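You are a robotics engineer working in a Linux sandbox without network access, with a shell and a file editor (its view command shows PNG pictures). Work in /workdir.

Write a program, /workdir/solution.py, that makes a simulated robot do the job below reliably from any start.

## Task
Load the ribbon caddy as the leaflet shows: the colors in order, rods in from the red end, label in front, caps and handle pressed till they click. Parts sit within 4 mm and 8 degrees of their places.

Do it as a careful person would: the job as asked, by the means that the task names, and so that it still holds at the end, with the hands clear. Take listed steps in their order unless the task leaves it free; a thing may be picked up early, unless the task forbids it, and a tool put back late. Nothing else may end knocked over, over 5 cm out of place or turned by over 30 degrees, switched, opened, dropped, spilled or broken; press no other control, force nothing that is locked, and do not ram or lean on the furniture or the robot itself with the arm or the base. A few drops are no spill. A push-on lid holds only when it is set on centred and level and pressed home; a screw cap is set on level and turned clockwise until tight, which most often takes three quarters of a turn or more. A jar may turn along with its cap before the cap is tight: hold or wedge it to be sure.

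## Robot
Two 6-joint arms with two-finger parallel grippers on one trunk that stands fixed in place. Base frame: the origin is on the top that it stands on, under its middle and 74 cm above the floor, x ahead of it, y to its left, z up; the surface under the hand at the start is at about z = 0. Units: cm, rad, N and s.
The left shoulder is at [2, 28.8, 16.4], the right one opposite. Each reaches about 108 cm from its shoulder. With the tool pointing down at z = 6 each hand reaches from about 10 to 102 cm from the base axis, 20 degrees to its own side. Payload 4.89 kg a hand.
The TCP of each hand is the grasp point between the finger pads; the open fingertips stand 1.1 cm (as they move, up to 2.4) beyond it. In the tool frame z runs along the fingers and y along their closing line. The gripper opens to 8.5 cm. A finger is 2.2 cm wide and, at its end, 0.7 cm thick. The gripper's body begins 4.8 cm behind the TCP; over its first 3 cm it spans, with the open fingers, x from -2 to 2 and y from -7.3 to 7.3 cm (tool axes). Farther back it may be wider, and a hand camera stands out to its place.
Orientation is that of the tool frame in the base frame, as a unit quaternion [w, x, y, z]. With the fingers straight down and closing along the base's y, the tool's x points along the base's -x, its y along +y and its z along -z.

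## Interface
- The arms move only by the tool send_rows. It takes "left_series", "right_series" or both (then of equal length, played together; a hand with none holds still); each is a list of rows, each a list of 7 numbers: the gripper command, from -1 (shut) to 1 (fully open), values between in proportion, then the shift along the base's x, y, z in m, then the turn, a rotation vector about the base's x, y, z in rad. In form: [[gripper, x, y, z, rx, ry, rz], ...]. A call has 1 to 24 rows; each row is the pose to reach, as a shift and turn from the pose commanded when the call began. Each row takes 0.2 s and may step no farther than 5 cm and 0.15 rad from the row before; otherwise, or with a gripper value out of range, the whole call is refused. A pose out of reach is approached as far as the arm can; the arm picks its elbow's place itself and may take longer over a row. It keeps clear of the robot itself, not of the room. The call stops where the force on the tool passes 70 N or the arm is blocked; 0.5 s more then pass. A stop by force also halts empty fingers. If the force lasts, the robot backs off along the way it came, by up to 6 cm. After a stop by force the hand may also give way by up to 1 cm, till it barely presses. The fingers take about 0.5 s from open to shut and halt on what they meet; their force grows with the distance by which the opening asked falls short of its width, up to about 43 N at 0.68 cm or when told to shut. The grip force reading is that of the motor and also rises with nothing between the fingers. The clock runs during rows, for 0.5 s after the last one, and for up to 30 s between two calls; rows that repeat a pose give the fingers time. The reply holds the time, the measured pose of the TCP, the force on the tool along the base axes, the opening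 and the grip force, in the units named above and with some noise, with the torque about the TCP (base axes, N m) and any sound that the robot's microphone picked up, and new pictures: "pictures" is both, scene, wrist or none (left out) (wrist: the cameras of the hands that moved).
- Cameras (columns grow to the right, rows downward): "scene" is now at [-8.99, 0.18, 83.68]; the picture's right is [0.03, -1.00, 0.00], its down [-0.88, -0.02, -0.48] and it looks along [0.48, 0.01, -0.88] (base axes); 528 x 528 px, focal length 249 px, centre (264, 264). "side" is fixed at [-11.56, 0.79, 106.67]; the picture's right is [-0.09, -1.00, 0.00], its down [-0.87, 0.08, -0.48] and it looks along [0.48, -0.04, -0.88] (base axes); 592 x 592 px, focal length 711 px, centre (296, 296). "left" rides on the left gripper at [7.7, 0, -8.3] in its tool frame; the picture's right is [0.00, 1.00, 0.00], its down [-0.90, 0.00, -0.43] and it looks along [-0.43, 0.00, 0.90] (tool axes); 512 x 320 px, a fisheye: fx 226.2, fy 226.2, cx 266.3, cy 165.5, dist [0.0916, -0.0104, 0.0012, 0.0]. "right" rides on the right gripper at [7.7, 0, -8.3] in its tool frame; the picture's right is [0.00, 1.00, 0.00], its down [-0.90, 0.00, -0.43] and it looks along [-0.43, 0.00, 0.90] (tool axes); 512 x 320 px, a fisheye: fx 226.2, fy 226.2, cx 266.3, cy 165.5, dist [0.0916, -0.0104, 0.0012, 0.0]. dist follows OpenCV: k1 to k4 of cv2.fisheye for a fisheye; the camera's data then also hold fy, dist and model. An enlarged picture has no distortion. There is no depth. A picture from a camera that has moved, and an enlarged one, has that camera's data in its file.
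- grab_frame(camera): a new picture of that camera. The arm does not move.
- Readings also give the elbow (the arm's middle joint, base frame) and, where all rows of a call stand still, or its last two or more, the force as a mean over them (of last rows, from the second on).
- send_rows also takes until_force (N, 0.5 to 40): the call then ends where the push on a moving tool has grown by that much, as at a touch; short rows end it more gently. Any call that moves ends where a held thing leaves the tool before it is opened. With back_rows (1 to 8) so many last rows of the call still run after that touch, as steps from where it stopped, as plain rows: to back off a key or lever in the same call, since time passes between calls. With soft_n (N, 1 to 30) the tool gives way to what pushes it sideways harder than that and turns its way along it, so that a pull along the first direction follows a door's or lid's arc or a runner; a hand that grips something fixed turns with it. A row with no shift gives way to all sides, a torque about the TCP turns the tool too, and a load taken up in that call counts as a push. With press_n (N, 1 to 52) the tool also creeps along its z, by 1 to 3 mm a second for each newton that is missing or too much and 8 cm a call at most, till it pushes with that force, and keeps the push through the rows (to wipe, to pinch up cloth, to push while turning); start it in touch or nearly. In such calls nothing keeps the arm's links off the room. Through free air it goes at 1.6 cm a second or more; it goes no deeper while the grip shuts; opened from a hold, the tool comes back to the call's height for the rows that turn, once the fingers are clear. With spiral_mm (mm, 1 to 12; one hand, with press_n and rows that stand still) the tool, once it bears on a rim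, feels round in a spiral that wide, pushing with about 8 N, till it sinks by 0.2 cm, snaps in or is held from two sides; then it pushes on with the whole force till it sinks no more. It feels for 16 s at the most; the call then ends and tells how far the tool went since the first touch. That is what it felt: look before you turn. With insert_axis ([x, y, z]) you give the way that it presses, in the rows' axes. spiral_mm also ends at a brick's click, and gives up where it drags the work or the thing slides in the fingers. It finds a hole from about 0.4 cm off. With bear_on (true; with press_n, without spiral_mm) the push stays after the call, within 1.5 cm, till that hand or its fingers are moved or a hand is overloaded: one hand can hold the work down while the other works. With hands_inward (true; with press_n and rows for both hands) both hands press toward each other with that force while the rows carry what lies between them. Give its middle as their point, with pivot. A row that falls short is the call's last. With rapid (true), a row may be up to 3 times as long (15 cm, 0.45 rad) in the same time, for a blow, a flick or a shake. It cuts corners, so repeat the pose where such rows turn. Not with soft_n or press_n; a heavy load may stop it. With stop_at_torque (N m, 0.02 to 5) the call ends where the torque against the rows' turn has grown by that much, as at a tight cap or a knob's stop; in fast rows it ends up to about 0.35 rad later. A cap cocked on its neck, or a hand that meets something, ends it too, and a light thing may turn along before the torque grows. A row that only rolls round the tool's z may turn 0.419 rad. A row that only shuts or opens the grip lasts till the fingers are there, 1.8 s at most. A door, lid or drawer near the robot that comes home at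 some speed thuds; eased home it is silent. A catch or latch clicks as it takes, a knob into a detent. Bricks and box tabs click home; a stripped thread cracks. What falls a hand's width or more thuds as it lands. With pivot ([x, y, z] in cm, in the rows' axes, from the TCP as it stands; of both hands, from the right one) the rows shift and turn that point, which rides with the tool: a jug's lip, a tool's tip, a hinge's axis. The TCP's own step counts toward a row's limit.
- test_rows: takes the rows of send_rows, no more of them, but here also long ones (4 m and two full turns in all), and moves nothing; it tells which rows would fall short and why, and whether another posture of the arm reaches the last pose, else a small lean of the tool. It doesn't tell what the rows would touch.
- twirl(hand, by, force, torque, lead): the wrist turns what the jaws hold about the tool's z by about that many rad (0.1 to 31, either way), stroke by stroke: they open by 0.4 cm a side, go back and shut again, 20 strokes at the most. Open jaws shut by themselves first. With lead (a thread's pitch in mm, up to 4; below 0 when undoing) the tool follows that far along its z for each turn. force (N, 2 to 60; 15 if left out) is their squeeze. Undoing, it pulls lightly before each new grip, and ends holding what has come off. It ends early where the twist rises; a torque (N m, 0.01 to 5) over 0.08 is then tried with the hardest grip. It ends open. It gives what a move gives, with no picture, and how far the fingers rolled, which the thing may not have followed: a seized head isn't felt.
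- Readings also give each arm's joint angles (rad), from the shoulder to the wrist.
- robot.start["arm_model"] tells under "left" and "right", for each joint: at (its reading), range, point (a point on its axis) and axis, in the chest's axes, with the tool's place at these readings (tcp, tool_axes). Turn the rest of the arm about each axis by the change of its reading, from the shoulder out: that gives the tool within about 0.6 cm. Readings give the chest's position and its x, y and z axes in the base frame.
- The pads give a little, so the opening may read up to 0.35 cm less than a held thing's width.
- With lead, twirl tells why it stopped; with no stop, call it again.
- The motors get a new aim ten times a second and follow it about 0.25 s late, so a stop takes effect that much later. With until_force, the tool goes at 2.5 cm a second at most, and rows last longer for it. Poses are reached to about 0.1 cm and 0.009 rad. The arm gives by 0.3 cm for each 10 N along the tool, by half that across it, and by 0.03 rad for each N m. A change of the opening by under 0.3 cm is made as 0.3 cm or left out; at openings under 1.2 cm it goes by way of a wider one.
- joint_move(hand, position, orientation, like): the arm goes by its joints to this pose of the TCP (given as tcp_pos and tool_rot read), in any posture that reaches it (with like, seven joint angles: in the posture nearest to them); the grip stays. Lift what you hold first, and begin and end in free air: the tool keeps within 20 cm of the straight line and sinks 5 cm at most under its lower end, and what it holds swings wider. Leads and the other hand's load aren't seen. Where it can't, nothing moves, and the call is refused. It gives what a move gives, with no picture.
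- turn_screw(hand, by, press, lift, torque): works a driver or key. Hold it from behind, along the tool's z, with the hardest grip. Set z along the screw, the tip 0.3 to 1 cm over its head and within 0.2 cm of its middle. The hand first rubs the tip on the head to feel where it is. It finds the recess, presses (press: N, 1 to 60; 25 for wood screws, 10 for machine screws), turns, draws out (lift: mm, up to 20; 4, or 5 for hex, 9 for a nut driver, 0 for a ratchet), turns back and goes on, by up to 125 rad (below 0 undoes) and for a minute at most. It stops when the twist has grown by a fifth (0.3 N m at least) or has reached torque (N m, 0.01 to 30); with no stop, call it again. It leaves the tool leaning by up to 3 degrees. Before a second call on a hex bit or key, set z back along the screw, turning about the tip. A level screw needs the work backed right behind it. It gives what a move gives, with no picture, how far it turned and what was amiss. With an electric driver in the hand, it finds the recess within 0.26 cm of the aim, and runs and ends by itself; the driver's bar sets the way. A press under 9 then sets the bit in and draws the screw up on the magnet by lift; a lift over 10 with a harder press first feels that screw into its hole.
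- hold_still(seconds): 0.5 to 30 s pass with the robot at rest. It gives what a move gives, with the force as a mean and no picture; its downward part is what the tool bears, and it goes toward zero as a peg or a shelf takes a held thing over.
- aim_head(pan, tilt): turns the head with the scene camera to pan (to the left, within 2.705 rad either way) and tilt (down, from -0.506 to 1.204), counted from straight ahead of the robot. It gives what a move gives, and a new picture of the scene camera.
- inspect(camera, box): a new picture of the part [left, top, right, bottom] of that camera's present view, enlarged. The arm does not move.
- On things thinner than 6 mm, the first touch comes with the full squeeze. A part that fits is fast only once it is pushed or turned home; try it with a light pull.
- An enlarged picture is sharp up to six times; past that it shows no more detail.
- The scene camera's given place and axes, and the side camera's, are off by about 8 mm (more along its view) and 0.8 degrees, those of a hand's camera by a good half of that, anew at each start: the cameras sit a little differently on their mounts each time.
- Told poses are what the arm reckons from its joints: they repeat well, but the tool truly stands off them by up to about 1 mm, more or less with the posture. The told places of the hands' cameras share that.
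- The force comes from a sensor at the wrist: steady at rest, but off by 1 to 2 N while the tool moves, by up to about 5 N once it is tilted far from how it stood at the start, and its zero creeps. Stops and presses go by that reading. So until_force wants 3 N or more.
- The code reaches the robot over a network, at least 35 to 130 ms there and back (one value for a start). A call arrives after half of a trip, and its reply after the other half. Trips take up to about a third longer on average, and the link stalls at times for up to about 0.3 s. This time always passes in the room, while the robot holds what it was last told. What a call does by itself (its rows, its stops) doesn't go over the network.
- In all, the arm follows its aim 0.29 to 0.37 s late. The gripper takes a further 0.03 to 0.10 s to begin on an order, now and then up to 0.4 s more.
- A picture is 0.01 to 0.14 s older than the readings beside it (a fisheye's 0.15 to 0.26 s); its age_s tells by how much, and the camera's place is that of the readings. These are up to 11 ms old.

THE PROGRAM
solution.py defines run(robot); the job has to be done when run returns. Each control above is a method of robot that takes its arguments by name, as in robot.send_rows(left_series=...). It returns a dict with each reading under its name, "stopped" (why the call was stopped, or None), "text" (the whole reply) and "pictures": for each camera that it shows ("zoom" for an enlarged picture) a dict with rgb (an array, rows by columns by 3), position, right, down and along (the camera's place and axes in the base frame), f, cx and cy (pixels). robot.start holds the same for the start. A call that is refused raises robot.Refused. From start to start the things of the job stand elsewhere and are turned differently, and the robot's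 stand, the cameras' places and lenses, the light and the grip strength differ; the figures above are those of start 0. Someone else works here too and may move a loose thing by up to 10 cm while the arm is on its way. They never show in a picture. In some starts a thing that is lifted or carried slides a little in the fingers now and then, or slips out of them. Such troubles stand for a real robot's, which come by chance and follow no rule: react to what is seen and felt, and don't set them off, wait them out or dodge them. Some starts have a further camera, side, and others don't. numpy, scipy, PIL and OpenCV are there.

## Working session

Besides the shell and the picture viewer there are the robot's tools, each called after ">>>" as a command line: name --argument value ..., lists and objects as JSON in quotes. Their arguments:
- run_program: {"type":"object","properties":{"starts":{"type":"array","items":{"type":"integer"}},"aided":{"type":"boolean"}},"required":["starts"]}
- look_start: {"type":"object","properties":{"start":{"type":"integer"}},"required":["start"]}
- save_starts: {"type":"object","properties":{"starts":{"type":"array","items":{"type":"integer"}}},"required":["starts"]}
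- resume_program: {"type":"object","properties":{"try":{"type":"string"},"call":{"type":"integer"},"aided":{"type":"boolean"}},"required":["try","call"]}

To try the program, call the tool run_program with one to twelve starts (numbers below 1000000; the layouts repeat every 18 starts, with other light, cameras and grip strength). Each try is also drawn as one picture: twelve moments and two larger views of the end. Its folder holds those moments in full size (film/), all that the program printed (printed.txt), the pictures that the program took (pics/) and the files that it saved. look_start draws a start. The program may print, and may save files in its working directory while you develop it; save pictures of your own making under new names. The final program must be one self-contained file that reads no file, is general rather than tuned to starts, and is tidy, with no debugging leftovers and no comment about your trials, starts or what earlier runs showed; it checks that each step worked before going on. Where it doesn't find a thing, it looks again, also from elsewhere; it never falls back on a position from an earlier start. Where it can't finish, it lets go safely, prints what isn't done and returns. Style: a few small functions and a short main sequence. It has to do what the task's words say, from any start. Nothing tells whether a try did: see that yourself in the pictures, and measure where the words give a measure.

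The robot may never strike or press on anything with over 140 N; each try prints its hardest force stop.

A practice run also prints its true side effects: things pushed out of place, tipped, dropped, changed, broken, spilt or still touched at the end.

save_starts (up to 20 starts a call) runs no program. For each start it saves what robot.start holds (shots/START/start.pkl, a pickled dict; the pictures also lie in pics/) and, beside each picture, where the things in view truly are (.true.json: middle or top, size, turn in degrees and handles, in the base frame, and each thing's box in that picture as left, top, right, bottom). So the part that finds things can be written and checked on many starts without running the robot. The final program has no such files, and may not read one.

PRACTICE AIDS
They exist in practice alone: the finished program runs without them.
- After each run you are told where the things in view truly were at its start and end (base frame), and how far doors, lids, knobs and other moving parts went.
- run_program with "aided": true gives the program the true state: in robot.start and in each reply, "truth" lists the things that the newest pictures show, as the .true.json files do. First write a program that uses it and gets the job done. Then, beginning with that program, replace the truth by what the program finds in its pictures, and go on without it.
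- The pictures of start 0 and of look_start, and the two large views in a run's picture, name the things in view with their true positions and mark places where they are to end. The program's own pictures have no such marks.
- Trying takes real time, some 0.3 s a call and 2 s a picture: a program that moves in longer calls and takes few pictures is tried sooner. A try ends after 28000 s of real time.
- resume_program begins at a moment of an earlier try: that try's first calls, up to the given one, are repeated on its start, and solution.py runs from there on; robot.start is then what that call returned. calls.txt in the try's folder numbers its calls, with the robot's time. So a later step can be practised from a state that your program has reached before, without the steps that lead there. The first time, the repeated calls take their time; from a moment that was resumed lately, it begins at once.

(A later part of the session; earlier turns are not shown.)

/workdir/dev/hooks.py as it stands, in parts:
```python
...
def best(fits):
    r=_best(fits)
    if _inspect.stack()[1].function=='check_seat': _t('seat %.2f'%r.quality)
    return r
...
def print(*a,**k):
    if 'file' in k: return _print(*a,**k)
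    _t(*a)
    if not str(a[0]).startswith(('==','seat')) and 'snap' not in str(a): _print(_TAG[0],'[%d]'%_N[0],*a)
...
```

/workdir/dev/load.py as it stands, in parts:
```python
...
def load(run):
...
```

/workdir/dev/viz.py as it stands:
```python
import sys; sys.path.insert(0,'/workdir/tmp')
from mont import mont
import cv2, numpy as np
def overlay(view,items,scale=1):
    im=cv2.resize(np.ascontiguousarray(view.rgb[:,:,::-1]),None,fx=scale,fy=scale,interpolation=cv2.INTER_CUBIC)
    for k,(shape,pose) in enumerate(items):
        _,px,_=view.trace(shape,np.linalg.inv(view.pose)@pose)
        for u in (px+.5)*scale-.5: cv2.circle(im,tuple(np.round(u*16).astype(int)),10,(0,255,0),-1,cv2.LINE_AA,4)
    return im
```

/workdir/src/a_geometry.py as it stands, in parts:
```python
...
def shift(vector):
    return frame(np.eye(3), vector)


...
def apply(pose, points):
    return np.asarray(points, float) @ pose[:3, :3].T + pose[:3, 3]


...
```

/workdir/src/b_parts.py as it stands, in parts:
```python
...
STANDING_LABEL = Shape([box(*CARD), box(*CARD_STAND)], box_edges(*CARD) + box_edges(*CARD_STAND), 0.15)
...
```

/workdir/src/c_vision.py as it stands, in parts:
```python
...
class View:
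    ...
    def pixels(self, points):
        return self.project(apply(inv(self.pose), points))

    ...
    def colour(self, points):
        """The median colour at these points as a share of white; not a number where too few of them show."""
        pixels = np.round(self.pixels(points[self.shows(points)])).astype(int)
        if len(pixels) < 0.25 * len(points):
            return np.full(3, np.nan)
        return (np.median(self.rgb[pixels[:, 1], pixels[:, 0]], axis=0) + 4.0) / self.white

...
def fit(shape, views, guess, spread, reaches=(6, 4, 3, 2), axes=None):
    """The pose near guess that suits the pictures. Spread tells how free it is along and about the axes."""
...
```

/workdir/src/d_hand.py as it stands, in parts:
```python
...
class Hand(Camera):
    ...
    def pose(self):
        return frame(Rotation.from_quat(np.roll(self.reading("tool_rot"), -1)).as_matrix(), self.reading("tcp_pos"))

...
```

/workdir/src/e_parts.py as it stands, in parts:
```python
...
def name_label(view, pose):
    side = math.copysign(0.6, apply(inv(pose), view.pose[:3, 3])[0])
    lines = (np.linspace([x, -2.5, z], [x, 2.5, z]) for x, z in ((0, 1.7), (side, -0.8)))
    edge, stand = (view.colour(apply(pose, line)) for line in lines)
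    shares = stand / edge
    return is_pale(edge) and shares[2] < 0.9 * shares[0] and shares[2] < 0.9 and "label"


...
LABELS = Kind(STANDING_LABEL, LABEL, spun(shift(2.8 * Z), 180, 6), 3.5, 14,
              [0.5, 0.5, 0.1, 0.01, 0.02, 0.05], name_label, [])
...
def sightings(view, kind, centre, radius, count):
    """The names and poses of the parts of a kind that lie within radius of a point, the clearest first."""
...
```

>>> run_program --starts '[8,9,10,12,14,33,16,17,36,19,20,21]' --aided true

```text
start 8: the program ran to its end; ended at 982 s after 581 calls; force stops 0; side effects: none; picture: runs/034_start8/film.png
truly, at the start (base frame, cm): purple satin reel middle [33.9, -15.5, 1.7], turned -128.0 degrees; blue satin reel middle [31.0, 21.2, 1.7], turned -95.0 degrees; green satin reel middle [21.9, -31.0, 1.4], turned -150.0 degrees; yellow satin reel middle [38.2, 19.7, 1.7], turned -13.0 degrees; black satin reel middle [44.6, -11.5, 1.7], turned -85.0 degrees; white satin reel middle [48.3, 27.5, 1.4], turned -97.0 degrees; pink satin reel middle [45.1, -28.4, 1.7], turned 165.0 degrees; red satin reel middle [23.6, 34.0, 1.7], turned -73.0 degrees; orange satin reel middle [16.9, -22.5, 1.4], turned 178.0 degrees; brown satin reel middle [30.6, 29.9, 1.7], turned -86.0 degrees; red headed rod middle [23.6, 2.1, 2.4], turned -180.0 degrees; red headed rod middle [20.0, 2.1, 2.4], turned -180.0 degrees; caddy label middle [23.0, -15.2, 2.8], turned -90.0 degrees; white rod cap middle [23.0, 17.3, 1.6], turned -90.0 degrees; white rod cap middle [23.0, 21.8, 1.6], turned -90.0 degrees; caddy handle middle [44.7, 2.3, 1.5], turned -90.0 degrees
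truly, at the end (base frame, cm): purple satin reel middle [37.9, 9.1, 4.6], turned -178.0 degrees; blue satin reel middle [38.0, 5.7, 4.6], turned -178.0 degrees; green satin reel middle [38.1, 2.4, 4.6], turned 2.0 degrees; yellow satin reel middle [38.2, -0.8, 4.6], turned 2.0 degrees; black satin reel middle [38.2, -4.1, 4.6], turned 2.0 degrees; white satin reel middle [30.3, 8.8, 4.6], turned -178.0 degrees; pink satin reel middle [30.4, 5.5, 4.6], turned -178.0 degrees; red satin reel middle [30.5, 2.2, 4.6], turned 3.0 degrees; orange satin reel middle [30.6, -1.1, 4.6], turned 2.0 degrees; brown satin reel middle [30.7, -4.4, 4.6], turned -178.0 degrees; red headed rod middle [38.1, 2.2, 4.5], turned -179.0 degrees; red headed rod middle [30.5, 2.0, 4.5], turned -178.0 degrees; caddy label middle [26.5, 2.1, 2.9], turned -88.0 degrees; white rod cap middle [37.8, 13.2, 4.5], turned -179.0 degrees; white rod cap middle [30.2, 13.0, 4.5], turned -178.0 degrees; caddy handle middle [34.3, 2.3, 10.7], turned -88.0 degrees
clicks 3

start 9: the program ran to its end; ended at 979 s after 625 calls; force stops 0; side effects: none; picture: runs/034_start9/film.png
truly, at the start (base frame, cm): purple satin reel middle [34.8, -17.4, 1.7], turned -169.0 degrees; blue satin reel middle [33.0, 19.3, 1.7], turned -90.0 degrees; green satin reel middle [24.3, -28.9, 1.7], turned -14.0 degrees; yellow satin reel middle [39.8, 17.7, 1.7], turned -89.0 degrees; black satin reel middle [42.0, -14.2, 1.7], turned -90.0 degrees; white satin reel middle [27.5, 32.3, 1.7], turned 105.0 degrees; pink satin reel middle [16.6, -29.7, 1.4], turned 99.0 degrees; red satin reel middle [16.5, 22.5, 1.3], turned 6.0 degrees; orange satin reel middle [32.5, -24.7, 1.7], turned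 -90.0 degrees; brown satin reel middle [19.6, 35.0, 1.5], turned 146.0 degrees; red headed rod middle [23.6, 2.1, 2.4], turned -180.0 degrees; red headed rod middle [20.0, 2.1, 2.4], turned -180.0 degrees; caddy label middle [23.0, -15.2, 2.8], turned -90.0 degrees; white rod cap middle [23.0, 17.3, 1.6], turned -90.0 degrees; white rod cap middle [23.0, 21.8, 1.6], turned -90.0 degrees; caddy handle middle [44.7, 2.3, 1.5], turned -90.0 degrees
truly, at the end (base frame, cm): purple satin reel middle [38.2, 8.9, 4.6], turned -178.0 degrees; blue satin reel middle [38.3, 5.5, 4.6], turned -178.0 degrees; green satin reel middle [38.4, 2.3, 4.6], turned 2.0 degrees; yellow satin reel middle [38.5, -1.0, 4.6], turned -178.0 degrees; black satin reel middle [38.6, -4.3, 4.6], turned 2.0 degrees; white satin reel middle [30.6, 8.7, 4.6], turned -178.0 degrees; pink satin reel middle [30.7, 5.4, 4.6], turned 2.0 degrees; red satin reel middle [30.8, 2.1, 4.6], turned -178.0 degrees; orange satin reel middle [30.9, -1.2, 4.6], turned 2.0 degrees; brown satin reel middle [31.0, -4.4, 4.6], turned 2.0 degrees; red headed rod middle [38.3, 2.1, 4.5], turned -178.0 degrees; red headed rod middle [30.9, 1.9, 4.5], turned -178.0 degrees; caddy label middle [26.8, 1.9, 2.9], turned -88.0 degrees; white rod cap middle [38.0, 13.1, 4.5], turned -178.0 degrees; white rod cap middle [30.6, 12.9, 4.5], turned -178.0 degrees; caddy handle middle [34.6, 2.2, 10.7], turned -88.0 degrees
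label [567] Trying again: the label is not seen in its place.
label [584] Trying again: there is no free way to grip the label.
label [598] Trying again: there is no free way to grip the label.
label [612] Trying again: there is no free way to grip the label.
label [621] Stopped: a step failed four times. Not done: label.
clicks 3

start 10: the program ran to its end; ended at 924 s after 577 calls; force stops 0; side effects: none; picture: runs/034_start10/film.png
truly, at the start (base frame, cm): purple satin reel middle [35.8, -15.3, 1.7], turned -110.0 degrees; blue satin reel middle [31.6, 20.7, 1.7], turned -56.0 degrees; green satin reel middle [27.1, -28.2, 1.7], turned 32.0 degrees; yellow satin reel middle [39.6, 23.5, 1.7], turned 90.0 degrees; black satin reel middle [44.9, -16.4, 1.7], turned -9.0 degrees; white satin reel middle [31.0, 36.3, 1.3], turned 82.0 degrees; pink satin reel middle [48.1, -24.4, 1.4], turned 125.0 degrees; red satin reel middle [41.8, 34.9, 1.6], turned 7.0 degrees; orange satin reel middle [16.5, -16.0, 1.3], turned 120.0 degrees; brown satin reel middle [18.0, 31.1, 1.6], turned -49.0 degrees; red headed rod middle [23.6, 2.1, 2.4], turned -180.0 degrees; red headed rod middle [20.0, 2.1, 2.4], turned -180.0 degrees; caddy label middle [23.0, -15.2, 2.8], turned -90.0 degrees; white rod cap middle [23.6, 15.9, 1.6], turned -91.0 degrees; white rod cap middle [23.0, 21.8, 1.6], turned -90.0 degrees; caddy handle middle [44.7, 2.3, 1.5], turned -90.0 degrees
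truly, at the end (base frame, cm): purple satin reel middle [38.2, 9.1, 4.6], turned -179.0 degrees; blue satin reel middle [38.2, 5.8, 4.6], turned 1.0 degrees; green satin reel middle [38.3, 2.5, 4.6], turned 1.0 degrees; yellow satin reel middle [38.3, -0.7, 4.6], turned -179.0 degrees; black satin reel middle [38.4, -4.0, 4.6], turned 1.0 degrees; white satin reel middle [30.6, 9.0, 4.6], turned 1.0 degrees; pink satin reel middle [30.6, 5.7, 4.6], turned -179.0 degrees; red satin reel middle [30.7, 2.4, 4.6], turned 1.0 degrees; orange satin reel middle [30.7, -0.8, 4.6], turned 1.0 degrees; brown satin reel middle [30.8, -4.1, 4.6], turned -179.0 degrees; red headed rod middle [38.3, 2.3, 4.5], turned -179.0 degrees; red headed rod middle [30.7, 2.2, 4.5], turned -179.0 degrees; caddy label middle [26.7, 2.4, 2.9], turned -89.0 degrees; white rod cap middle [30.6, 13.2, 4.5], turned -179.0 degrees; white rod cap middle [38.1, 13.3, 4.5], turned -179.0 degrees; caddy handle middle [34.5, 2.5, 10.7], turned -89.0 degrees
label [570]   [570] stopped stopped in row 3 (right hand): it sank and bears again, or is held from two sides; the commanded pose is now the measured one
clicks 3

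start 12: the program ran to its end; ended at 793 s after 467 calls; force stops 0; side effects: none; picture: runs/034_start12/film.png
truly, at the start (base frame, cm): purple satin reel middle [34.1, -13.8, 1.7], turned -81.0 degrees; blue satin reel middle [33.0, 19.3, 1.7], turned -90.0 degrees; green satin reel middle [24.3, -28.0, 1.7], turned 96.0 degrees; yellow satin reel middle [42.0, 18.8, 1.7], turned -90.0 degrees; black satin reel middle [44.2, -14.4, 1.7], turned 166.0 degrees; white satin reel middle [26.3, 36.3, 1.3], turned 51.0 degrees; pink satin reel middle [44.3, -22.1, 1.7], turned -96.0 degrees; red satin reel middle [16.6, 26.2, 1.4], turned -92.0 degrees; orange satin reel middle [34.2, -23.8, 1.7], turned -170.0 degrees; brown satin reel middle [41.3, 26.5, 1.7], turned 76.0 degrees; red headed rod middle [23.6, 2.1, 2.4], turned -180.0 degrees; red headed rod middle [20.0, 2.1, 2.4], turned -180.0 degrees; caddy label middle [23.0, -15.2, 2.8], turned -90.0 degrees; white rod cap middle [23.0, 17.3, 1.6], turned -90.0 degrees; white rod cap middle [23.0, 21.8, 1.6], turned -90.0 degrees; caddy handle middle [44.7, 2.3, 1.5], turned -90.0 degrees
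truly, at the end (base frame, cm): purple satin reel middle [38.3, 8.9, 4.6], turned 0.0 degrees; blue satin reel middle [38.3, 5.6, 4.6], turned -180.0 degrees; green satin reel middle [38.3, 2.2, 4.6], turned 0.0 degrees; yellow satin reel middle [38.3, -1.0, 4.6], turned -180.0 degrees; black satin reel middle [38.3, -4.4, 4.6], turned -180.0 degrees; white satin reel middle [30.7, 8.8, 4.6], turned 0.0 degrees; pink satin reel middle [30.7, 5.5, 4.6], turned 0.0 degrees; red satin reel middle [30.7, 2.2, 4.6], turned 0.0 degrees; orange satin reel middle [30.7, -1.0, 4.6], turned -180.0 degrees; brown satin reel middle [30.7, -4.3, 4.6], turned 0.0 degrees; red headed rod middle [23.7, 2.1, 2.4], turned 180.0 degrees; red headed rod middle [20.1, 2.1, 2.4], turned 179.0 degrees; caddy label middle [23.0, -15.2, 2.8], turned -90.0 degrees; white rod cap middle [23.0, 17.3, 1.6], turned -90.0 degrees; white rod cap middle [23.0, 21.8, 1.6], turned -90.0 degrees; caddy handle middle [44.7, 2.3, 1.5], turned -90.0 degrees
rod0 [391] Trying again: the rod is not clear in the hand.
rod0 [410] Trying again: the rod is not clear in the hand.
rod0 [429] Trying again: the rod is not clear in the hand.
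rod0 [448] Trying again: the rod is not clear in the hand.
rod0 [458] Stopped: a step failed four times. Not done: rod, rod, cap, cap, handle, label.
clicks 0

start 14: the program ran to its end; ended at 1239 s after 829 calls; force stops 0; side effects: none; picture: runs/034_start14/film.png
truly, at the start (base frame, cm): purple satin reel middle [29.5, -14.6, 1.7], turned -31.0 degrees; blue satin reel middle [33.0, 19.3, 1.7], turned -90.0 degrees; green satin reel middle [23.6, -22.5, 1.7], turned 0.0 degrees; yellow satin reel middle [43.6, 21.5, 1.7], turned 8.0 degrees; black satin reel middle [40.7, -17.8, 1.7], turned 0.0 degrees; white satin reel middle [36.1, 32.9, 1.7], turned 105.0 degrees; pink satin reel middle [39.9, -31.2, 1.4], turned 176.0 degrees; red satin reel middle [43.7, 31.6, 1.7], turned -109.0 degrees; orange satin reel middle [48.1, -27.0, 1.4], turned 109.0 degrees; brown satin reel middle [19.5, 33.2, 1.7], turned 64.0 degrees; red headed rod middle [23.6, 2.1, 2.4], turned -180.0 degrees; red headed rod middle [20.0, 2.1, 2.4], turned -180.0 degrees; caddy label middle [23.0, -15.2, 2.8], turned -90.0 degrees; white rod cap middle [23.0, 17.3, 1.6], turned -90.0 degrees; white rod cap middle [23.0, 21.8, 1.6], turned -90.0 degrees; caddy handle middle [44.7, 2.3, 1.5], turned -90.0 degrees
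truly, at the end (base frame, cm): purple satin reel middle [38.4, 9.1, 4.6], turned 0.0 degrees; blue satin reel middle [38.4, 5.8, 4.6], turned 180.0 degrees; green satin reel middle [38.4, 2.5, 4.6], turned 0.0 degrees; yellow satin reel middle [38.4, -0.7, 4.6], turned 0.0 degrees; black satin reel middle [38.4, -4.1, 4.6], turned 0.0 degrees; white satin reel middle [30.8, 9.0, 4.6], turned 0.0 degrees; pink satin reel middle [30.8, 5.8, 4.6], turned 180.0 degrees; red satin reel middle [30.8, 2.4, 4.6], turned 180.0 degrees; orange satin reel middle [30.8, -0.8, 4.6], turned 180.0 degrees; brown satin reel middle [30.8, -4.1, 4.6], turned 180.0 degrees; red headed rod middle [38.3, 2.3, 4.5], turned 180.0 degrees; red headed rod middle [30.8, 2.3, 4.5], turned 180.0 degrees; caddy label middle [23.0, -15.2, 2.8], turned -90.0 degrees; white rod cap middle [30.8, 13.3, 4.5], turned 180.0 degrees; white rod cap middle [38.4, 13.3, 4.5], turned 180.0 degrees; caddy handle middle [34.6, 2.5, 10.7], turned -90.0 degrees
blue reel [167]   [167] stopped stopped in row 7 (left hand): the held thing left the tool; the commanded pose is now the measured one
blue reel [167] Trying again: the left hand was stopped: stopped in row 7 (left hand): the held thing left the tool; the commanded pose is now the measured one.
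label [612] Trying again: the label is nowhere to be seen.
label [680] Trying again: the label is nowhere to be seen.
label [748] Trying again: the label is nowhere to be seen.
label [816] Trying again: the label is nowhere to be seen.
label [825] Stopped: a step failed four times. Not done: label.
clicks 3

start 33: the program ran to its end; ended at 966 s after 609 calls; force stops 0; side effects: none; picture: runs/034_start33/film.png
truly, at the start (base frame, cm): purple satin reel middle [31.3, -12.4, 1.7], turned 69.0 degrees; blue satin reel middle [30.2, 19.9, 1.7], turned 55.0 degrees; green satin reel middle [16.5, -29.0, 1.3], turned -116.0 degrees; yellow satin reel middle [43.2, 23.9, 1.7], turned 3.0 degrees; black satin reel middle [42.9, -17.2, 1.7], turned 27.0 degrees; white satin reel middle [34.2, 29.8, 1.7], turned -15.0 degrees; pink satin reel middle [34.3, -31.6, 1.4], turned 79.0 degrees; red satin reel middle [45.5, 36.2, 1.4], turned 153.0 degrees; orange satin reel middle [58.1, -25.5, 0.9], turned -49.0 degrees; brown satin reel middle [21.6, 32.3, 1.7], turned -81.0 degrees; red headed rod middle [23.6, 2.1, 2.4], turned -180.0 degrees; red headed rod middle [20.0, 2.1, 2.4], turned -180.0 degrees; caddy label middle [23.0, -15.2, 2.8], turned -90.0 degrees; white rod cap middle [23.0, 17.3, 1.6], turned -90.0 degrees; white rod cap middle [23.0, 21.8, 1.6], turned -90.0 degrees; caddy handle middle [44.7, 2.3, 1.5], turned -90.0 degrees
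truly, at the end (base frame, cm): purple satin reel middle [38.2, 8.8, 4.6], turned 0.0 degrees; blue satin reel middle [38.2, 5.5, 4.6], turned 0.0 degrees; green satin reel middle [38.3, 2.2, 4.6], turned 0.0 degrees; yellow satin reel middle [38.3, -1.1, 4.6], turned 0.0 degrees; black satin reel middle [38.3, -4.4, 4.6], turned 0.0 degrees; white satin reel middle [30.6, 8.8, 4.6], turned 0.0 degrees; pink satin reel middle [30.6, 5.4, 4.6], turned -180.0 degrees; red satin reel middle [30.7, 2.1, 4.6], turned -180.0 degrees; orange satin reel middle [30.7, -1.1, 4.6], turned 0.0 degrees; brown satin reel middle [30.7, -4.5, 4.6], turned 0.0 degrees; red headed rod middle [38.3, 1.9, 4.5], turned -180.0 degrees; red headed rod middle [20.5, 2.1, 2.7], turned -175.0 degrees; caddy label middle [23.0, -15.2, 2.8], turned -90.0 degrees; white rod cap middle [23.0, 17.3, 1.6], turned -90.0 degrees; white rod cap middle [23.0, 21.8, 1.6], turned -90.0 degrees; caddy handle middle [44.7, 2.3, 1.5], turned -90.0 degrees
orange reel [294] Trying again: the orange reel is not clear from close by.
orange reel [321] Trying again: the orange reel is not clear from close by.
orange reel [352] Trying again: the right hand met something on its way to the orange reel.
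rod1 [533] Trying again: the rod is not clear in the hand.
rod1 [552] Trying again: the rod is not clear in the hand.
rod1 [571] Trying again: the rod is not clear in the hand.
rod1 [590] Trying again: the rod is not clear in the hand.
rod1 [600] Stopped: a step failed four times. Not done: rod, cap, cap, handle, label.
clicks 0

start 16: the program ran to its end; ended at 908 s after 547 calls; force stops 0; side effects: none; picture: runs/034_start16/film.png
truly, at the start (base frame, cm): purple satin reel middle [32.4, -18.1, 1.7], turned -102.0 degrees; blue satin reel middle [32.7, 17.8, 1.7], turned -70.0 degrees; green satin reel middle [20.6, -29.1, 1.7], turned -87.0 degrees; yellow satin reel middle [44.3, 20.6, 1.7], turned 59.0 degrees; black satin reel middle [42.0, -14.2, 1.7], turned -90.0 degrees; white satin reel middle [32.0, 32.8, 1.7], turned 39.0 degrees; pink satin reel middle [47.6, -25.3, 1.5], turned -88.0 degrees; red satin reel middle [40.9, 33.8, 1.7], turned 52.0 degrees; orange satin reel middle [40.4, -21.3, 1.7], turned 166.0 degrees; brown satin reel middle [16.4, 19.7, 1.3], turned 120.0 degrees; red headed rod middle [23.6, 2.1, 2.4], turned -180.0 degrees; red headed rod middle [20.0, 2.1, 2.4], turned -180.0 degrees; caddy label middle [23.0, -15.2, 2.8], turned -90.0 degrees; white rod cap middle [23.0, 17.3, 1.6], turned -90.0 degrees; white rod cap middle [24.4, 23.0, 1.6], turned -29.0 degrees; caddy handle middle [44.7, 2.3, 1.5], turned -90.0 degrees
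truly, at the end (base frame, cm): purple satin reel middle [38.3, 9.2, 4.6], turned 0.0 degrees; blue satin reel middle [38.3, 5.9, 4.6], turned 0.0 degrees; green satin reel middle [38.3, 2.6, 4.6], turned 180.0 degrees; yellow satin reel middle [38.3, -0.6, 4.6], turned 0.0 degrees; black satin reel middle [38.3, -3.9, 4.6], turned 0.0 degrees; white satin reel middle [30.7, 9.3, 4.6], turned 0.0 degrees; pink satin reel middle [30.7, 5.9, 4.6], turned 0.0 degrees; red satin reel middle [30.7, 2.7, 4.6], turned 0.0 degrees; orange satin reel middle [30.7, -0.6, 4.6], turned 180.0 degrees; brown satin reel middle [30.7, -3.9, 4.6], turned 0.0 degrees; red headed rod middle [38.2, 2.4, 4.5], turned 180.0 degrees; red headed rod middle [30.7, 2.4, 4.5], turned 180.0 degrees; caddy label middle [26.7, 2.7, 2.9], turned -90.0 degrees; white rod cap middle [38.3, 13.4, 4.5], turned 180.0 degrees; white rod cap middle [30.8, 13.5, 4.5], turned 180.0 degrees; caddy handle middle [34.5, 2.6, 10.7], turned -90.0 degrees
label [540]   [540] stopped stopped in row 3 (right hand): it sank and bears again, or is held from two sides; the commanded pose is now the measured one
clicks 3

start 17: the program ran to its end; ended at 806 s after 494 calls; force stops 0; side effects: none; picture: runs/034_start17/film.png
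truly, at the start (base frame, cm): purple satin reel middle [33.0, -14.7, 1.7], turned -90.0 degrees; blue satin reel middle [30.8, 21.0, 1.7], turned -156.0 degrees; green satin reel middle [22.4, -30.5, 1.5], turned -135.0 degrees; yellow satin reel middle [42.0, 18.8, 1.7], turned -90.0 degrees; black satin reel middle [39.7, -12.0, 1.7], turned -98.0 degrees; white satin reel middle [32.6, 34.2, 1.7], turned 149.0 degrees; pink satin reel middle [48.4, -24.3, 1.4], turned 177.0 degrees; red satin reel middle [47.7, 33.2, 1.4], turned -4.0 degrees; orange satin reel middle [32.1, -22.1, 1.7], turned 7.0 degrees; brown satin reel middle [44.1, 26.0, 1.7], turned 17.0 degrees; red headed rod middle [23.6, 2.1, 2.4], turned -180.0 degrees; red headed rod middle [20.0, 2.1, 2.4], turned -180.0 degrees; caddy label middle [23.0, -15.2, 2.8], turned -90.0 degrees; white rod cap middle [23.0, 17.3, 1.6], turned -90.0 degrees; white rod cap middle [23.0, 21.8, 1.6], turned -90.0 degrees; caddy handle middle [44.7, 2.3, 1.5], turned -90.0 degrees
truly, at the end (base frame, cm): purple satin reel middle [38.3, 9.0, 4.6], turned 0.0 degrees; blue satin reel middle [38.3, 5.6, 4.6], turned -180.0 degrees; green satin reel middle [38.4, 2.4, 4.6], turned 0.0 degrees; yellow satin reel middle [38.4, -1.0, 4.6], turned -180.0 degrees; black satin reel middle [38.4, -4.2, 4.6], turned 0.0 degrees; white satin reel middle [30.7, 8.9, 4.6], turned -180.0 degrees; pink satin reel middle [30.7, 5.6, 4.6], turned -180.0 degrees; red satin reel middle [30.8, 2.3, 4.6], turned 0.0 degrees; orange satin reel middle [30.8, -1.0, 4.6], turned 0.0 degrees; brown satin reel middle [30.8, -4.3, 4.6], turned 0.0 degrees; red headed rod middle [38.4, 2.0, 4.5], turned -180.0 degrees; red headed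 rod middle [20.5, 2.0, 2.6], turned -175.0 degrees; caddy label middle [23.0, -15.2, 2.8], turned -90.0 degrees; white rod cap middle [23.0, 17.3, 1.6], turned -90.0 degrees; white rod cap middle [23.0, 21.8, 1.6], turned -90.0 degrees; caddy handle middle [44.7, 2.3, 1.5], turned -90.0 degrees
rod0 [417] Trying again: the rod is not clear in the hand.
rod0 [436] Trying again: the rod is not clear in the hand.
rod0 [455] Trying again: the rod is not clear in the hand.
rod0 [474] Trying again: the rod is not clear in the hand.
rod0 [484] Stopped: a step failed four times. Not done: rod, cap, cap, handle, label.
clicks 0

start 36: the program ran to its end; ended at 769 s after 463 calls; force stops 0; side effects: none; picture: runs/034_start36/film.png
truly, at the start (base frame, cm): purple satin reel middle [28.0, -19.7, 1.7], turned -90.0 degrees; blue satin reel middle [29.0, 15.3, 1.7], turned 73.0 degrees; green satin reel middle [30.9, -34.4, 1.7], turned 121.0 degrees; yellow satin reel middle [37.0, 13.8, 1.7], turned -90.0 degrees; black satin reel middle [39.3, -22.6, 1.7], turned 45.0 degrees; white satin reel middle [14.7, 28.5, 1.7], turned 116.0 degrees; pink satin reel middle [40.7, -31.3, 1.7], turned -138.0 degrees; red satin reel middle [36.6, 30.7, 1.4], turned -134.0 degrees; orange satin reel middle [25.4, -26.2, 1.7], turned -87.0 degrees; brown satin reel middle [43.3, 22.6, 1.4], turned -171.0 degrees; red headed rod middle [18.6, -2.9, 2.4], turned -180.0 degrees; red headed rod middle [15.0, -2.9, 2.4], turned -180.0 degrees; caddy label middle [18.0, -20.2, 2.8], turned -90.0 degrees; white rod cap middle [18.0, 12.3, 1.6], turned -90.0 degrees; white rod cap middle [17.0, 17.0, 1.6], turned 149.0 degrees; caddy handle middle [39.7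, -2.7, 1.5], turned -90.0 degrees
truly, at the end (base frame, cm): purple satin reel middle [33.3, 3.9, 4.6], turned 0.0 degrees; blue satin reel middle [33.3, 0.7, 4.6], turned 0.0 degrees; green satin reel middle [33.3, -2.7, 4.6], turned -180.0 degrees; yellow satin reel middle [33.3, -6.0, 4.6], turned -180.0 degrees; black satin reel middle [33.3, -9.3, 4.6], turned 0.0 degrees; white satin reel middle [25.7, 4.0, 4.6], turned 0.0 degrees; pink satin reel middle [25.7, 0.6, 4.6], turned -180.0 degrees; red satin reel middle [25.7, -2.7, 4.6], turned -180.0 degrees; orange satin reel middle [25.7, -6.0, 4.6], turned -180.0 degrees; brown satin reel middle [25.7, -9.2, 4.6], turned -180.0 degrees; red headed rod middle [33.3, -3.0, 4.5], turned 180.0 degrees; red headed rod middle [15.0, -2.9, 2.4], turned -180.0 degrees; caddy label middle [18.0, -20.2, 2.8], turned -90.0 degrees; white rod cap middle [18.0, 12.3, 1.6], turned -90.0 degrees; white rod cap middle [17.0, 17.0, 1.6], turned 149.0 degrees; caddy handle middle [39.7, -2.7, 1.5], turned -90.0 degrees
yellow reel [110] Trying again: the left hand missed the yellow reel.
rod1 [414] Trying again: there is no free way to grip the rod.
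rod1 [426] Trying again: there is no free way to grip the rod.
rod1 [438] Trying again: there is no free way to grip the rod.
rod1 [450] Trying again: there is no free way to grip the rod.
rod1 [459] Stopped: a step failed four times. Not done: rod, cap, cap, handle, label.
clicks 0

start 19: the program ran to its end; ended at 992 s after 606 calls; force stops 0; side effects: none; picture: runs/034_start19/film.png
truly, at the start (base frame, cm): purple satin reel middle [31.9, -15.1, 1.7], turned -135.0 degrees; blue satin reel middle [34.9, 19.2, 1.7], turned -20.0 degrees; green satin reel middle [24.6, -29.6, 1.7], turned 39.0 degrees; yellow satin reel middle [42.0, 18.8, 1.7], turned -90.0 degrees; black satin reel middle [44.5, -12.8, 1.7], turned -63.0 degrees; white satin reel middle [30.3, 27.1, 1.7], turned -81.0 degrees; pink satin reel middle [17.6, -16.7, 1.5], turned 154.0 degrees; red satin reel middle [25.6, 35.9, 1.4], turned -178.0 degrees; orange satin reel middle [33.5, -29.0, 1.7], turned 101.0 degrees; brown satin reel middle [16.4, 25.9, 1.3], turned 24.0 degrees; red headed rod middle [23.6, 2.1, 2.4], turned -180.0 degrees; red headed rod middle [20.0, 2.1, 2.4], turned -180.0 degrees; caddy label middle [23.0, -15.2, 2.8], turned -90.0 degrees; white rod cap middle [23.0, 17.3, 1.6], turned -90.0 degrees; white rod cap middle [23.0, 21.8, 1.6], turned -90.0 degrees; caddy handle middle [44.7, 2.3, 1.5], turned -90.0 degrees
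truly, at the end (base frame, cm): purple satin reel middle [38.2, 9.1, 4.6], turned -179.0 degrees; blue satin reel middle [38.3, 5.7, 4.6], turned 1.0 degrees; green satin reel middle [38.3, 2.4, 4.6], turned 1.0 degrees; yellow satin reel middle [38.4, -0.8, 4.6], turned -179.0 degrees; black satin reel middle [38.4, -4.2, 4.6], turned 1.0 degrees; white satin reel middle [30.6, 9.0, 4.6], turned -179.0 degrees; pink satin reel middle [30.7, 5.6, 4.6], turned -179.0 degrees; red satin reel middle [30.7, 2.3, 4.6], turned 1.0 degrees; orange satin reel middle [30.8, -1.0, 4.6], turned -179.0 degrees; brown satin reel middle [30.8, -4.3, 4.6], turned -179.0 degrees; red headed rod middle [38.3, 2.3, 4.5], turned -179.0 degrees; red headed rod middle [30.8, 2.1, 4.5], turned -179.0 degrees; caddy label middle [26.7, 2.2, 2.9], turned -89.0 degrees; white rod cap middle [38.1, 13.3, 4.5], turned -179.0 degrees; white rod cap middle [30.6, 13.1, 4.5], turned -179.0 degrees; caddy handle middle [34.5, 2.4, 10.7], turned -89.0 degrees
yellow reel [115] Trying again: the left hand missed the yellow reel.
pink reel [348] Trying again: the right hand finds no free way.
clicks 3

start 20: the program ran to its end; ended at 890 s after 591 calls; force stops 0; side effects: none; picture: runs/034_start20/film.png
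truly, at the start (base frame, cm): purple satin reel middle [33.0, -14.7, 1.7], turned -90.0 degrees; blue satin reel middle [33.3, 24.0, 1.7], turned -70.0 degrees; green satin reel middle [18.0, -29.0, 1.6], turned -160.0 degrees; yellow satin reel middle [42.0, 18.8, 1.7], turned -90.0 degrees; black satin reel middle [43.7, -14.4, 1.7], turned 44.0 degrees; white satin reel middle [29.0, 36.3, 1.3], turned 109.0 degrees; pink satin reel middle [17.8, -19.8, 1.5], turned 62.0 degrees; red satin reel middle [46.2, 29.3, 1.7], turned -30.0 degrees; orange satin reel middle [45.2, -28.4, 1.7], turned 56.0 degrees; brown satin reel middle [19.8, 35.2, 1.5], turned -54.0 degrees; red headed rod middle [23.6, 2.1, 2.4], turned -180.0 degrees; red headed rod middle [20.0, 2.1, 2.4], turned -180.0 degrees; caddy label middle [23.0, -15.2, 2.8], turned -90.0 degrees; white rod cap middle [23.0, 17.3, 1.6], turned -90.0 degrees; white rod cap middle [23.0, 21.8, 1.6], turned -90.0 degrees; caddy handle middle [44.7, 2.3, 1.5], turned -90.0 degrees
truly, at the end (base frame, cm): purple satin reel middle [38.5, 9.0, 4.6], turned 0.0 degrees; blue satin reel middle [38.5, 5.8, 4.6], turned 0.0 degrees; green satin reel middle [38.5, 2.4, 4.6], turned 0.0 degrees; yellow satin reel middle [38.6, -0.9, 4.6], turned -180.0 degrees; black satin reel middle [38.6, -4.2, 4.6], turned 0.0 degrees; white satin reel middle [30.9, 9.0, 4.6], turned -180.0 degrees; pink satin reel middle [30.9, 5.7, 4.6], turned 0.0 degrees; red satin reel middle [30.9, 2.4, 4.6], turned 0.0 degrees; orange satin reel middle [31.0, -1.0, 4.6], turned 0.0 degrees; brown satin reel middle [31.0, -4.2, 4.6], turned -180.0 degrees; red headed rod middle [38.5, 2.2, 4.5], turned -180.0 degrees; red headed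 rod middle [31.0, 2.1, 4.5], turned -180.0 degrees; caddy label middle [27.0, 2.4, 2.9], turned -90.0 degrees; white rod cap middle [31.0, 13.2, 4.5], turned -180.0 degrees; white rod cap middle [38.4, 13.2, 4.5], turned -180.0 degrees; caddy handle middle [35.0, 2.2, 12.1], turned -91.0 degrees
handle [565] Not done: the handle is in, but it did not click.
label [584]   [584] stopped stopped in row 3 (right hand): it sank and bears again, or is held from two sides; the commanded pose is now the measured one
clicks 2

start 21: the program ran to its end; ended at 410 s after 294 calls; force stops 0; side effects: none; picture: runs/034_start21/film.png
truly, at the start (base frame, cm): purple satin reel middle [30.8, -14.4, 1.7], turned -2.0 degrees; blue satin reel middle [33.0, 19.3, 1.7], turned -90.0 degrees; green satin reel middle [16.8, -30.3, 1.4], turned -117.0 degrees; yellow satin reel middle [42.0, 18.8, 1.7], turned -90.0 degrees; black satin reel middle [40.7, -16.7, 1.7], turned -63.0 degrees; white satin reel middle [16.6, 26.9, 1.4], turned -84.0 degrees; pink satin reel middle [19.0, -21.7, 1.7], turned 4.0 degrees; red satin reel middle [36.6, 30.1, 1.7], turned -33.0 degrees; orange satin reel middle [29.7, -28.0, 1.7], turned -44.0 degrees; brown satin reel middle [26.6, 30.8, 1.7], turned -5.0 degrees; red headed rod middle [23.6, 2.1, 2.4], turned -180.0 degrees; red headed rod middle [20.0, 2.1, 2.4], turned -180.0 degrees; caddy label middle [23.0, -15.2, 2.8], turned -90.0 degrees; white rod cap middle [23.0, 17.3, 1.6], turned -90.0 degrees; white rod cap middle [23.0, 21.8, 1.6], turned -90.0 degrees; caddy handle middle [44.7, 2.3, 1.5], turned -90.0 degrees
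truly, at the end (base frame, cm): purple satin reel middle [30.8, -14.4, 1.7], turned -2.0 degrees; blue satin reel middle [33.0, 19.3, 1.7], turned -90.0 degrees; green satin reel middle [11.2, -30.2, 0.9], turned -118.0 degrees; yellow satin reel middle [38.3, -1.0, 4.6], turned -180.0 degrees; black satin reel middle [38.3, -4.3, 4.6], turned 0.0 degrees; white satin reel middle [16.6, 26.9, 1.4], turned -84.0 degrees; pink satin reel middle [19.0, -21.7, 1.7], turned 4.0 degrees; red satin reel middle [36.6, 30.1, 1.7], turned -33.0 degrees; orange satin reel middle [29.7, -28.0, 1.7], turned -44.0 degrees; brown satin reel middle [26.6, 30.8, 1.7], turned -5.0 degrees; red headed rod middle [23.6, 2.1, 2.4], turned -180.0 degrees; red headed rod middle [20.0, 2.1, 2.4], turned -180.0 degrees; caddy label middle [23.0, -15.2, 2.8], turned -90.0 degrees; white rod cap middle [23.0, 17.3, 1.6], turned -90.0 degrees; white rod cap middle [23.0, 21.8, 1.6], turned -90.0 degrees; caddy handle middle [44.7, 2.3, 1.5], turned -90.0 degrees
green reel [143] Trying again: the green reel is not clear from close by.
green reel [170] Trying again: the green reel is not clear from close by.
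green reel [197] Trying again: the green reel is not clear from close by.
green reel [281] Trying again: there is no free way to grip the green reel.
green reel [290] Stopped: a step failed four times. Not done: green reel, blue reel, purple reel, brown reel, orange reel, red reel, pink reel, white reel, rod, rod, cap, cap, handle, label.
clicks 0
```

```bash
cd /workdir && for s in 12 33 17; do echo "--- $s"; grep -A9 "== rod0" runs/034_start$s/trace.txt | cut -c1-120; done; echo; grep -A9 "== rod1" runs/034_start33/trace.txt | cut -c1-120; grep -h "locate ROD_\(HEAD\|END\)" runs/034_*/trace.txt | awk '{print $3,$4}' | sort | uniq -c | awk '{printf "%s %s x%s; ",$2,$3,$1}'; for s in 8 9 10 14 16 19 20; do echo; grep "seat" runs/034_start$s/trace.txt | awk '{printf "%s ",$3}'; done
```

```text
--- 12
[373] == rod0 call 373 t 628
[376] caddy 0.83 [-0.02 -0.05  0.  ] 0.10
[382] push right take left -0.00 F [-0.3 -0.6 -0.5]
[390] push left brace left 0.03 F [ 0.5 -1.8  0. ]
[391] locate ROD_HEAD 0.65 [0.01 0.03 0.1 ]
[391] locate ROD_END 0.00 [-0.   0.   0.2]
[391] Trying again: the rod is not clear in the hand.
[399] caddy 0.83 [ 0.   -0.01  0.  ] -0.00
[404] caddy 0.83 [0.01 0.02 0.  ] 0.00
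[409] push left brace left 0.02 F [ 0.4 -1.8  0.4]
--- 33
[482] == rod0 call 482 t 748
[485] caddy 0.77 [ 0.01  0.   -0.  ] 0.00
[491] push right take left -0.02 F [-0.9 -0.3 -0.7]
[499] push left brace left 0.05 F [ 0.2 -2.8 -1. ]
[500] locate ROD_HEAD 0.58 [-0.06 -0.03  0.12]
[500] locate ROD_END 0.78 [0.21 0.   0.03]
[502] push right feel_in left -0.02 F [-0.9  0.  -1.5]
[505] push right feel_in left 0.00 F [-0.4 -0.6 -1.6]
[506] locate HOLE 0.31 [0.02 0.   0.06]
[506] tip [-0.13 -0.   -0.16]
--- 17
[399] == rod0 call 399 t 635
[402] caddy 0.80 [0.07 0.06 0.  ] 0.33
[408] push right take left 0.05 F [0.9 0.5 2.9]
[416] push left brace left -0.00 F [-2.   4.6 -1.3]
[417] locate ROD_HEAD 0.62 [-0.04  0.02  0.07]
[417] locate ROD_END 0.00 [ 0.12 -0.    1.12]
[417] Trying again: the rod is not clear in the hand.
[425] caddy 0.82 [-0.04  0.01  0.  ] 0.03
[430] caddy 0.81 [ 0.   -0.02  0.  ] 0.02
[435] push left brace left -0.03 F [-2.   4.6 -1.1]

[515] == rod1 call 515 t 798
[518] caddy 0.76 [ 0. -0.  0.] 0.02
[524] push right take left 0.09 F [ 0.1 -0.1 -0.2]
[532] push left brace left -0.00 F [ 0.8 -2.4 -0.7]
[533] locate ROD_HEAD 0.60 [-0.03  0.    0.11]
[533] locate ROD_END 0.00 [0.4  0.   1.12]
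[533] Trying again: the rod is not clear in the hand.
[541] caddy 0.76 [-0.02 -0.02 -0.  ] -0.03
[546] caddy 0.77 [-0.    0.02 -0.  ] 0.01
[551] push left brace left -0.01 F [ 0.  -2.8 -0.5]
ROD_END 0.00 x10; ROD_END 0.05 x1; ROD_END 0.28 x1; ROD_END 0.66 x1; ROD_END 0.71 x1; ROD_END 0.72 x1; ROD_END 0.78 x4; ROD_END 0.80 x3; ROD_END 0.81 x3; ROD_END 0.83 x1; ROD_END 0.85 x1; ROD_END 0.86 x1; ROD_END 0.87 x1; ROD_HEAD 0.54 x1; ROD_HEAD 0.57 x1; ROD_HEAD 0.58 x3; ROD_HEAD 0.59 x2; ROD_HEAD 0.60 x3; ROD_HEAD 0.61 x2; ROD_HEAD 0.62 x5; ROD_HEAD 0.63 x2; ROD_HEAD 0.64 x4; ROD_HEAD 0.65 x3; ROD_HEAD 0.66 x1; ROD_HEAD 0.67 x2; 
0.73 0.75 0.71 0.77 0.71 0.77 0.73 0.76 0.69 0.65 0.69 0.66 0.63 0.62 0.76 0.51 
0.74 0.72 0.75 0.74 0.76 0.74 0.74 0.76 0.71 0.63 0.73 0.76 0.60 0.66 0.79 0.06 0.33 0.33 
0.74 0.80 0.75 0.82 0.76 0.79 0.77 0.77 0.76 0.75 0.73 0.75 0.60 0.61 0.73 right 0.67 
0.83 0.70 0.84 0.74 0.81 0.76 0.83 0.75 0.81 0.65 0.70 0.73 0.58 0.59 0.78 
0.74 0.73 0.77 0.77 0.77 0.75 0.76 0.76 0.73 0.66 0.74 0.77 0.65 0.60 0.84 0.60 
0.74 0.82 0.79 0.83 0.77 0.84 0.76 0.85 0.74 0.78 0.72 0.76 0.61 0.62 0.72 0.60 
0.73 0.73 0.72 0.74 0.73 0.76 0.73 0.76 0.70 0.65 0.74 0.74 0.65 0.61 0.66 right 0.67 
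```

```bash
cd /workdir && cat > tmp/t1.py <<'E'
exec(open('/workdir/dev/load.py').read())
ims=[]
for run,step in (('034_start12','rod0'),('034_start33','rod1'),('034_start17','rod0')):
    L=load(run); V=[d for d in L['views'] if d['tag']=='sight_rod' and d['step']==step]
    d=V[0]; t=[t for t in d['truth'] if 'headed' in t['name']]
    rod=d['tools']['right']@d['grips']['right']
    print(run,len(V),[(x['centre'],x['tilt'],x['yaw']) for x in t],apply(rod,10.4*Z),rod[:3,2],d['rgb'].shape,d['focal'])
    ims.append(cv2.resize(d['rgb'][:,:,::-1],(512,512)))
cv2.imwrite('tmp/a.png',np.hstack(ims))
E
python3 tmp/t1.py
```

```text
034_start12 4 [([38.3, -21.1, 3.6], 90, 180.0), ([20.0, 2.1, 2.4], 90, 180.0)] [ 38.261 -20.904   3.402] [-0.002  1.    -0.004] (512, 512, 3) 732.9
034_start33 4 [([38.3, 1.9, 4.5], 90, -180.0), ([31.0, -21.2, 4.2], 87, -175.0)] [ 30.793 -21.008   3.588] [-0.005  1.     0.   ] (512, 512, 3) 732.9
034_start17 4 [([38.4, 2.0, 4.5], 90, -180.0), ([30.9, -21.0, 4.2], 87, -173.0)] [ 30.889 -20.844   3.558] [-0.007  1.     0.001] (512, 512, 3) 731.9
```

View /workdir/tmp/a.png

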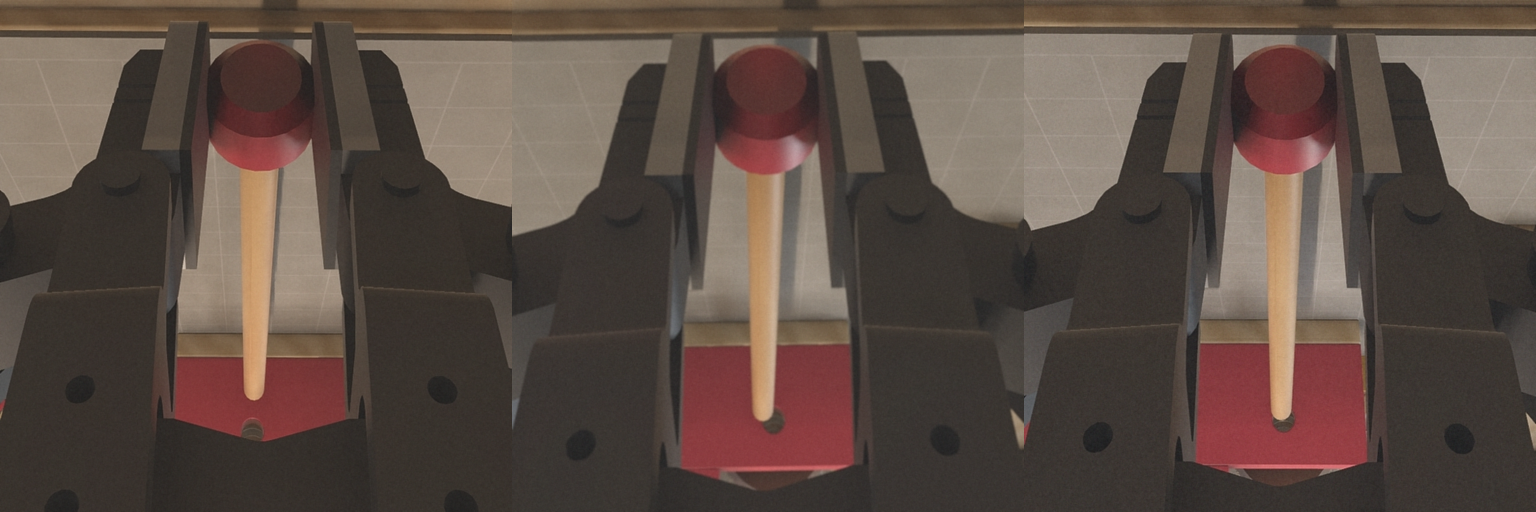

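```bash
cd /workdir && cat > tmp/t1.py <<'E'
exec(open('/workdir/dev/load.py').read())
ims=[]
L=load('034_start9'); V=[d for d in L['views'] if d['tag']=='check_seat' and d['step']=='label']
for d in V[:2]: ims.append(cv2.resize(d['rgb'][:,:,::-1],(512,512)))
V=[d for d in L['views'] if d['tag']=='check_load' and d['step']=='label']
ims.append(cv2.resize(V[0]['rgb'][:,:,::-1],(512,512)))
L=load('034_start14'); c=L['caddy']; p=np.array([23,-15.2,2.8])
V=[d for d in L['views'] if d['tag']=='regard' and norm(d['point'][:2]-p[:2])<5 ]
print([(d['call'],d['step']) for d in V])
for d in V[:2]:
    v=d['view']; ims.append(cv2.resize(d['rgb'][:,:,::-1],(512,512)))
    f=best(fit(STANDING_LABEL,[v],shift(p+n*X),LABELS.spread) for n in (0,.2,-.2)); print(f.quality,f.pose[:3,3],name_label(v,f.pose),v.white)
    side = math.copysign(0.6, apply(inv(f.pose), v.pose[:3, 3])[0]); print(apply(inv(f.pose), v.pose[:3, 3]))
    print([v.colour(apply(f.pose,np.linspace([x, -2.5, z], [x, 2.5, z]))) for x, z in ((0, 1.7), (side, -0.8),(-side,-.8))])
    print(sightings(v,LABELS,d['point'],12,6))
    px=v.pixels(p[None])[0].astype(int); crop=d['rgb'][max(0,px[1]-70):px[1]+70,max(0,px[0]-70):px[0]+70,::-1]
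ims.append(cv2.resize(crop,(512,512),interpolation=cv2.INTER_CUBIC))
cv2.imwrite('tmp/a.png',np.vstack([np.hstack(ims[:3]),np.hstack(ims[3:6])]))
E
python3 tmp/t1.py; grep missing runs/034*/trace.txt
```

```text
[(64, 'stock'), (582, 'label'), (650, 'label'), (718, 'label'), (786, 'label')]
0.7781280919004073 [ 23.059 -15.128   2.978] False [187.5 173.5 156. ]
[-6.189 -0.263 29.725]
[array([1.056, 1.055, 1.051]), array([0.528, 0.519, 0.487]), array([1.04, 1.02, 1.  ])]
[]
0.8307228153302403 [ 23.091 -15.076   2.968] False [187.5 173.5 156. ]
[-6.192 -0.039 29.649]
[array([1.024, 1.014, 1.   ]), array([0.507, 0.496, 0.455]), array([0.997, 0.968, 0.929])]
[]
runs/034_start10/trace.txt:[72] missing []
runs/034_start12/trace.txt:[72] missing []
runs/034_start14/trace.txt:[72] missing ['label']
runs/034_start16/trace.txt:[72] missing []
runs/034_start17/trace.txt:[72] missing []
runs/034_start19/trace.txt:[72] missing []
runs/034_start20/trace.txt:[72] missing []
runs/034_start21/trace.txt:[72] missing ['rod']
runs/034_start33/trace.txt:[72] missing ['orange reel']
runs/034_start36/trace.txt:[72] missing ['label']
runs/034_start8/trace.txt:[72] missing ['label']
runs/034_start9/trace.txt:[72] missing []
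```

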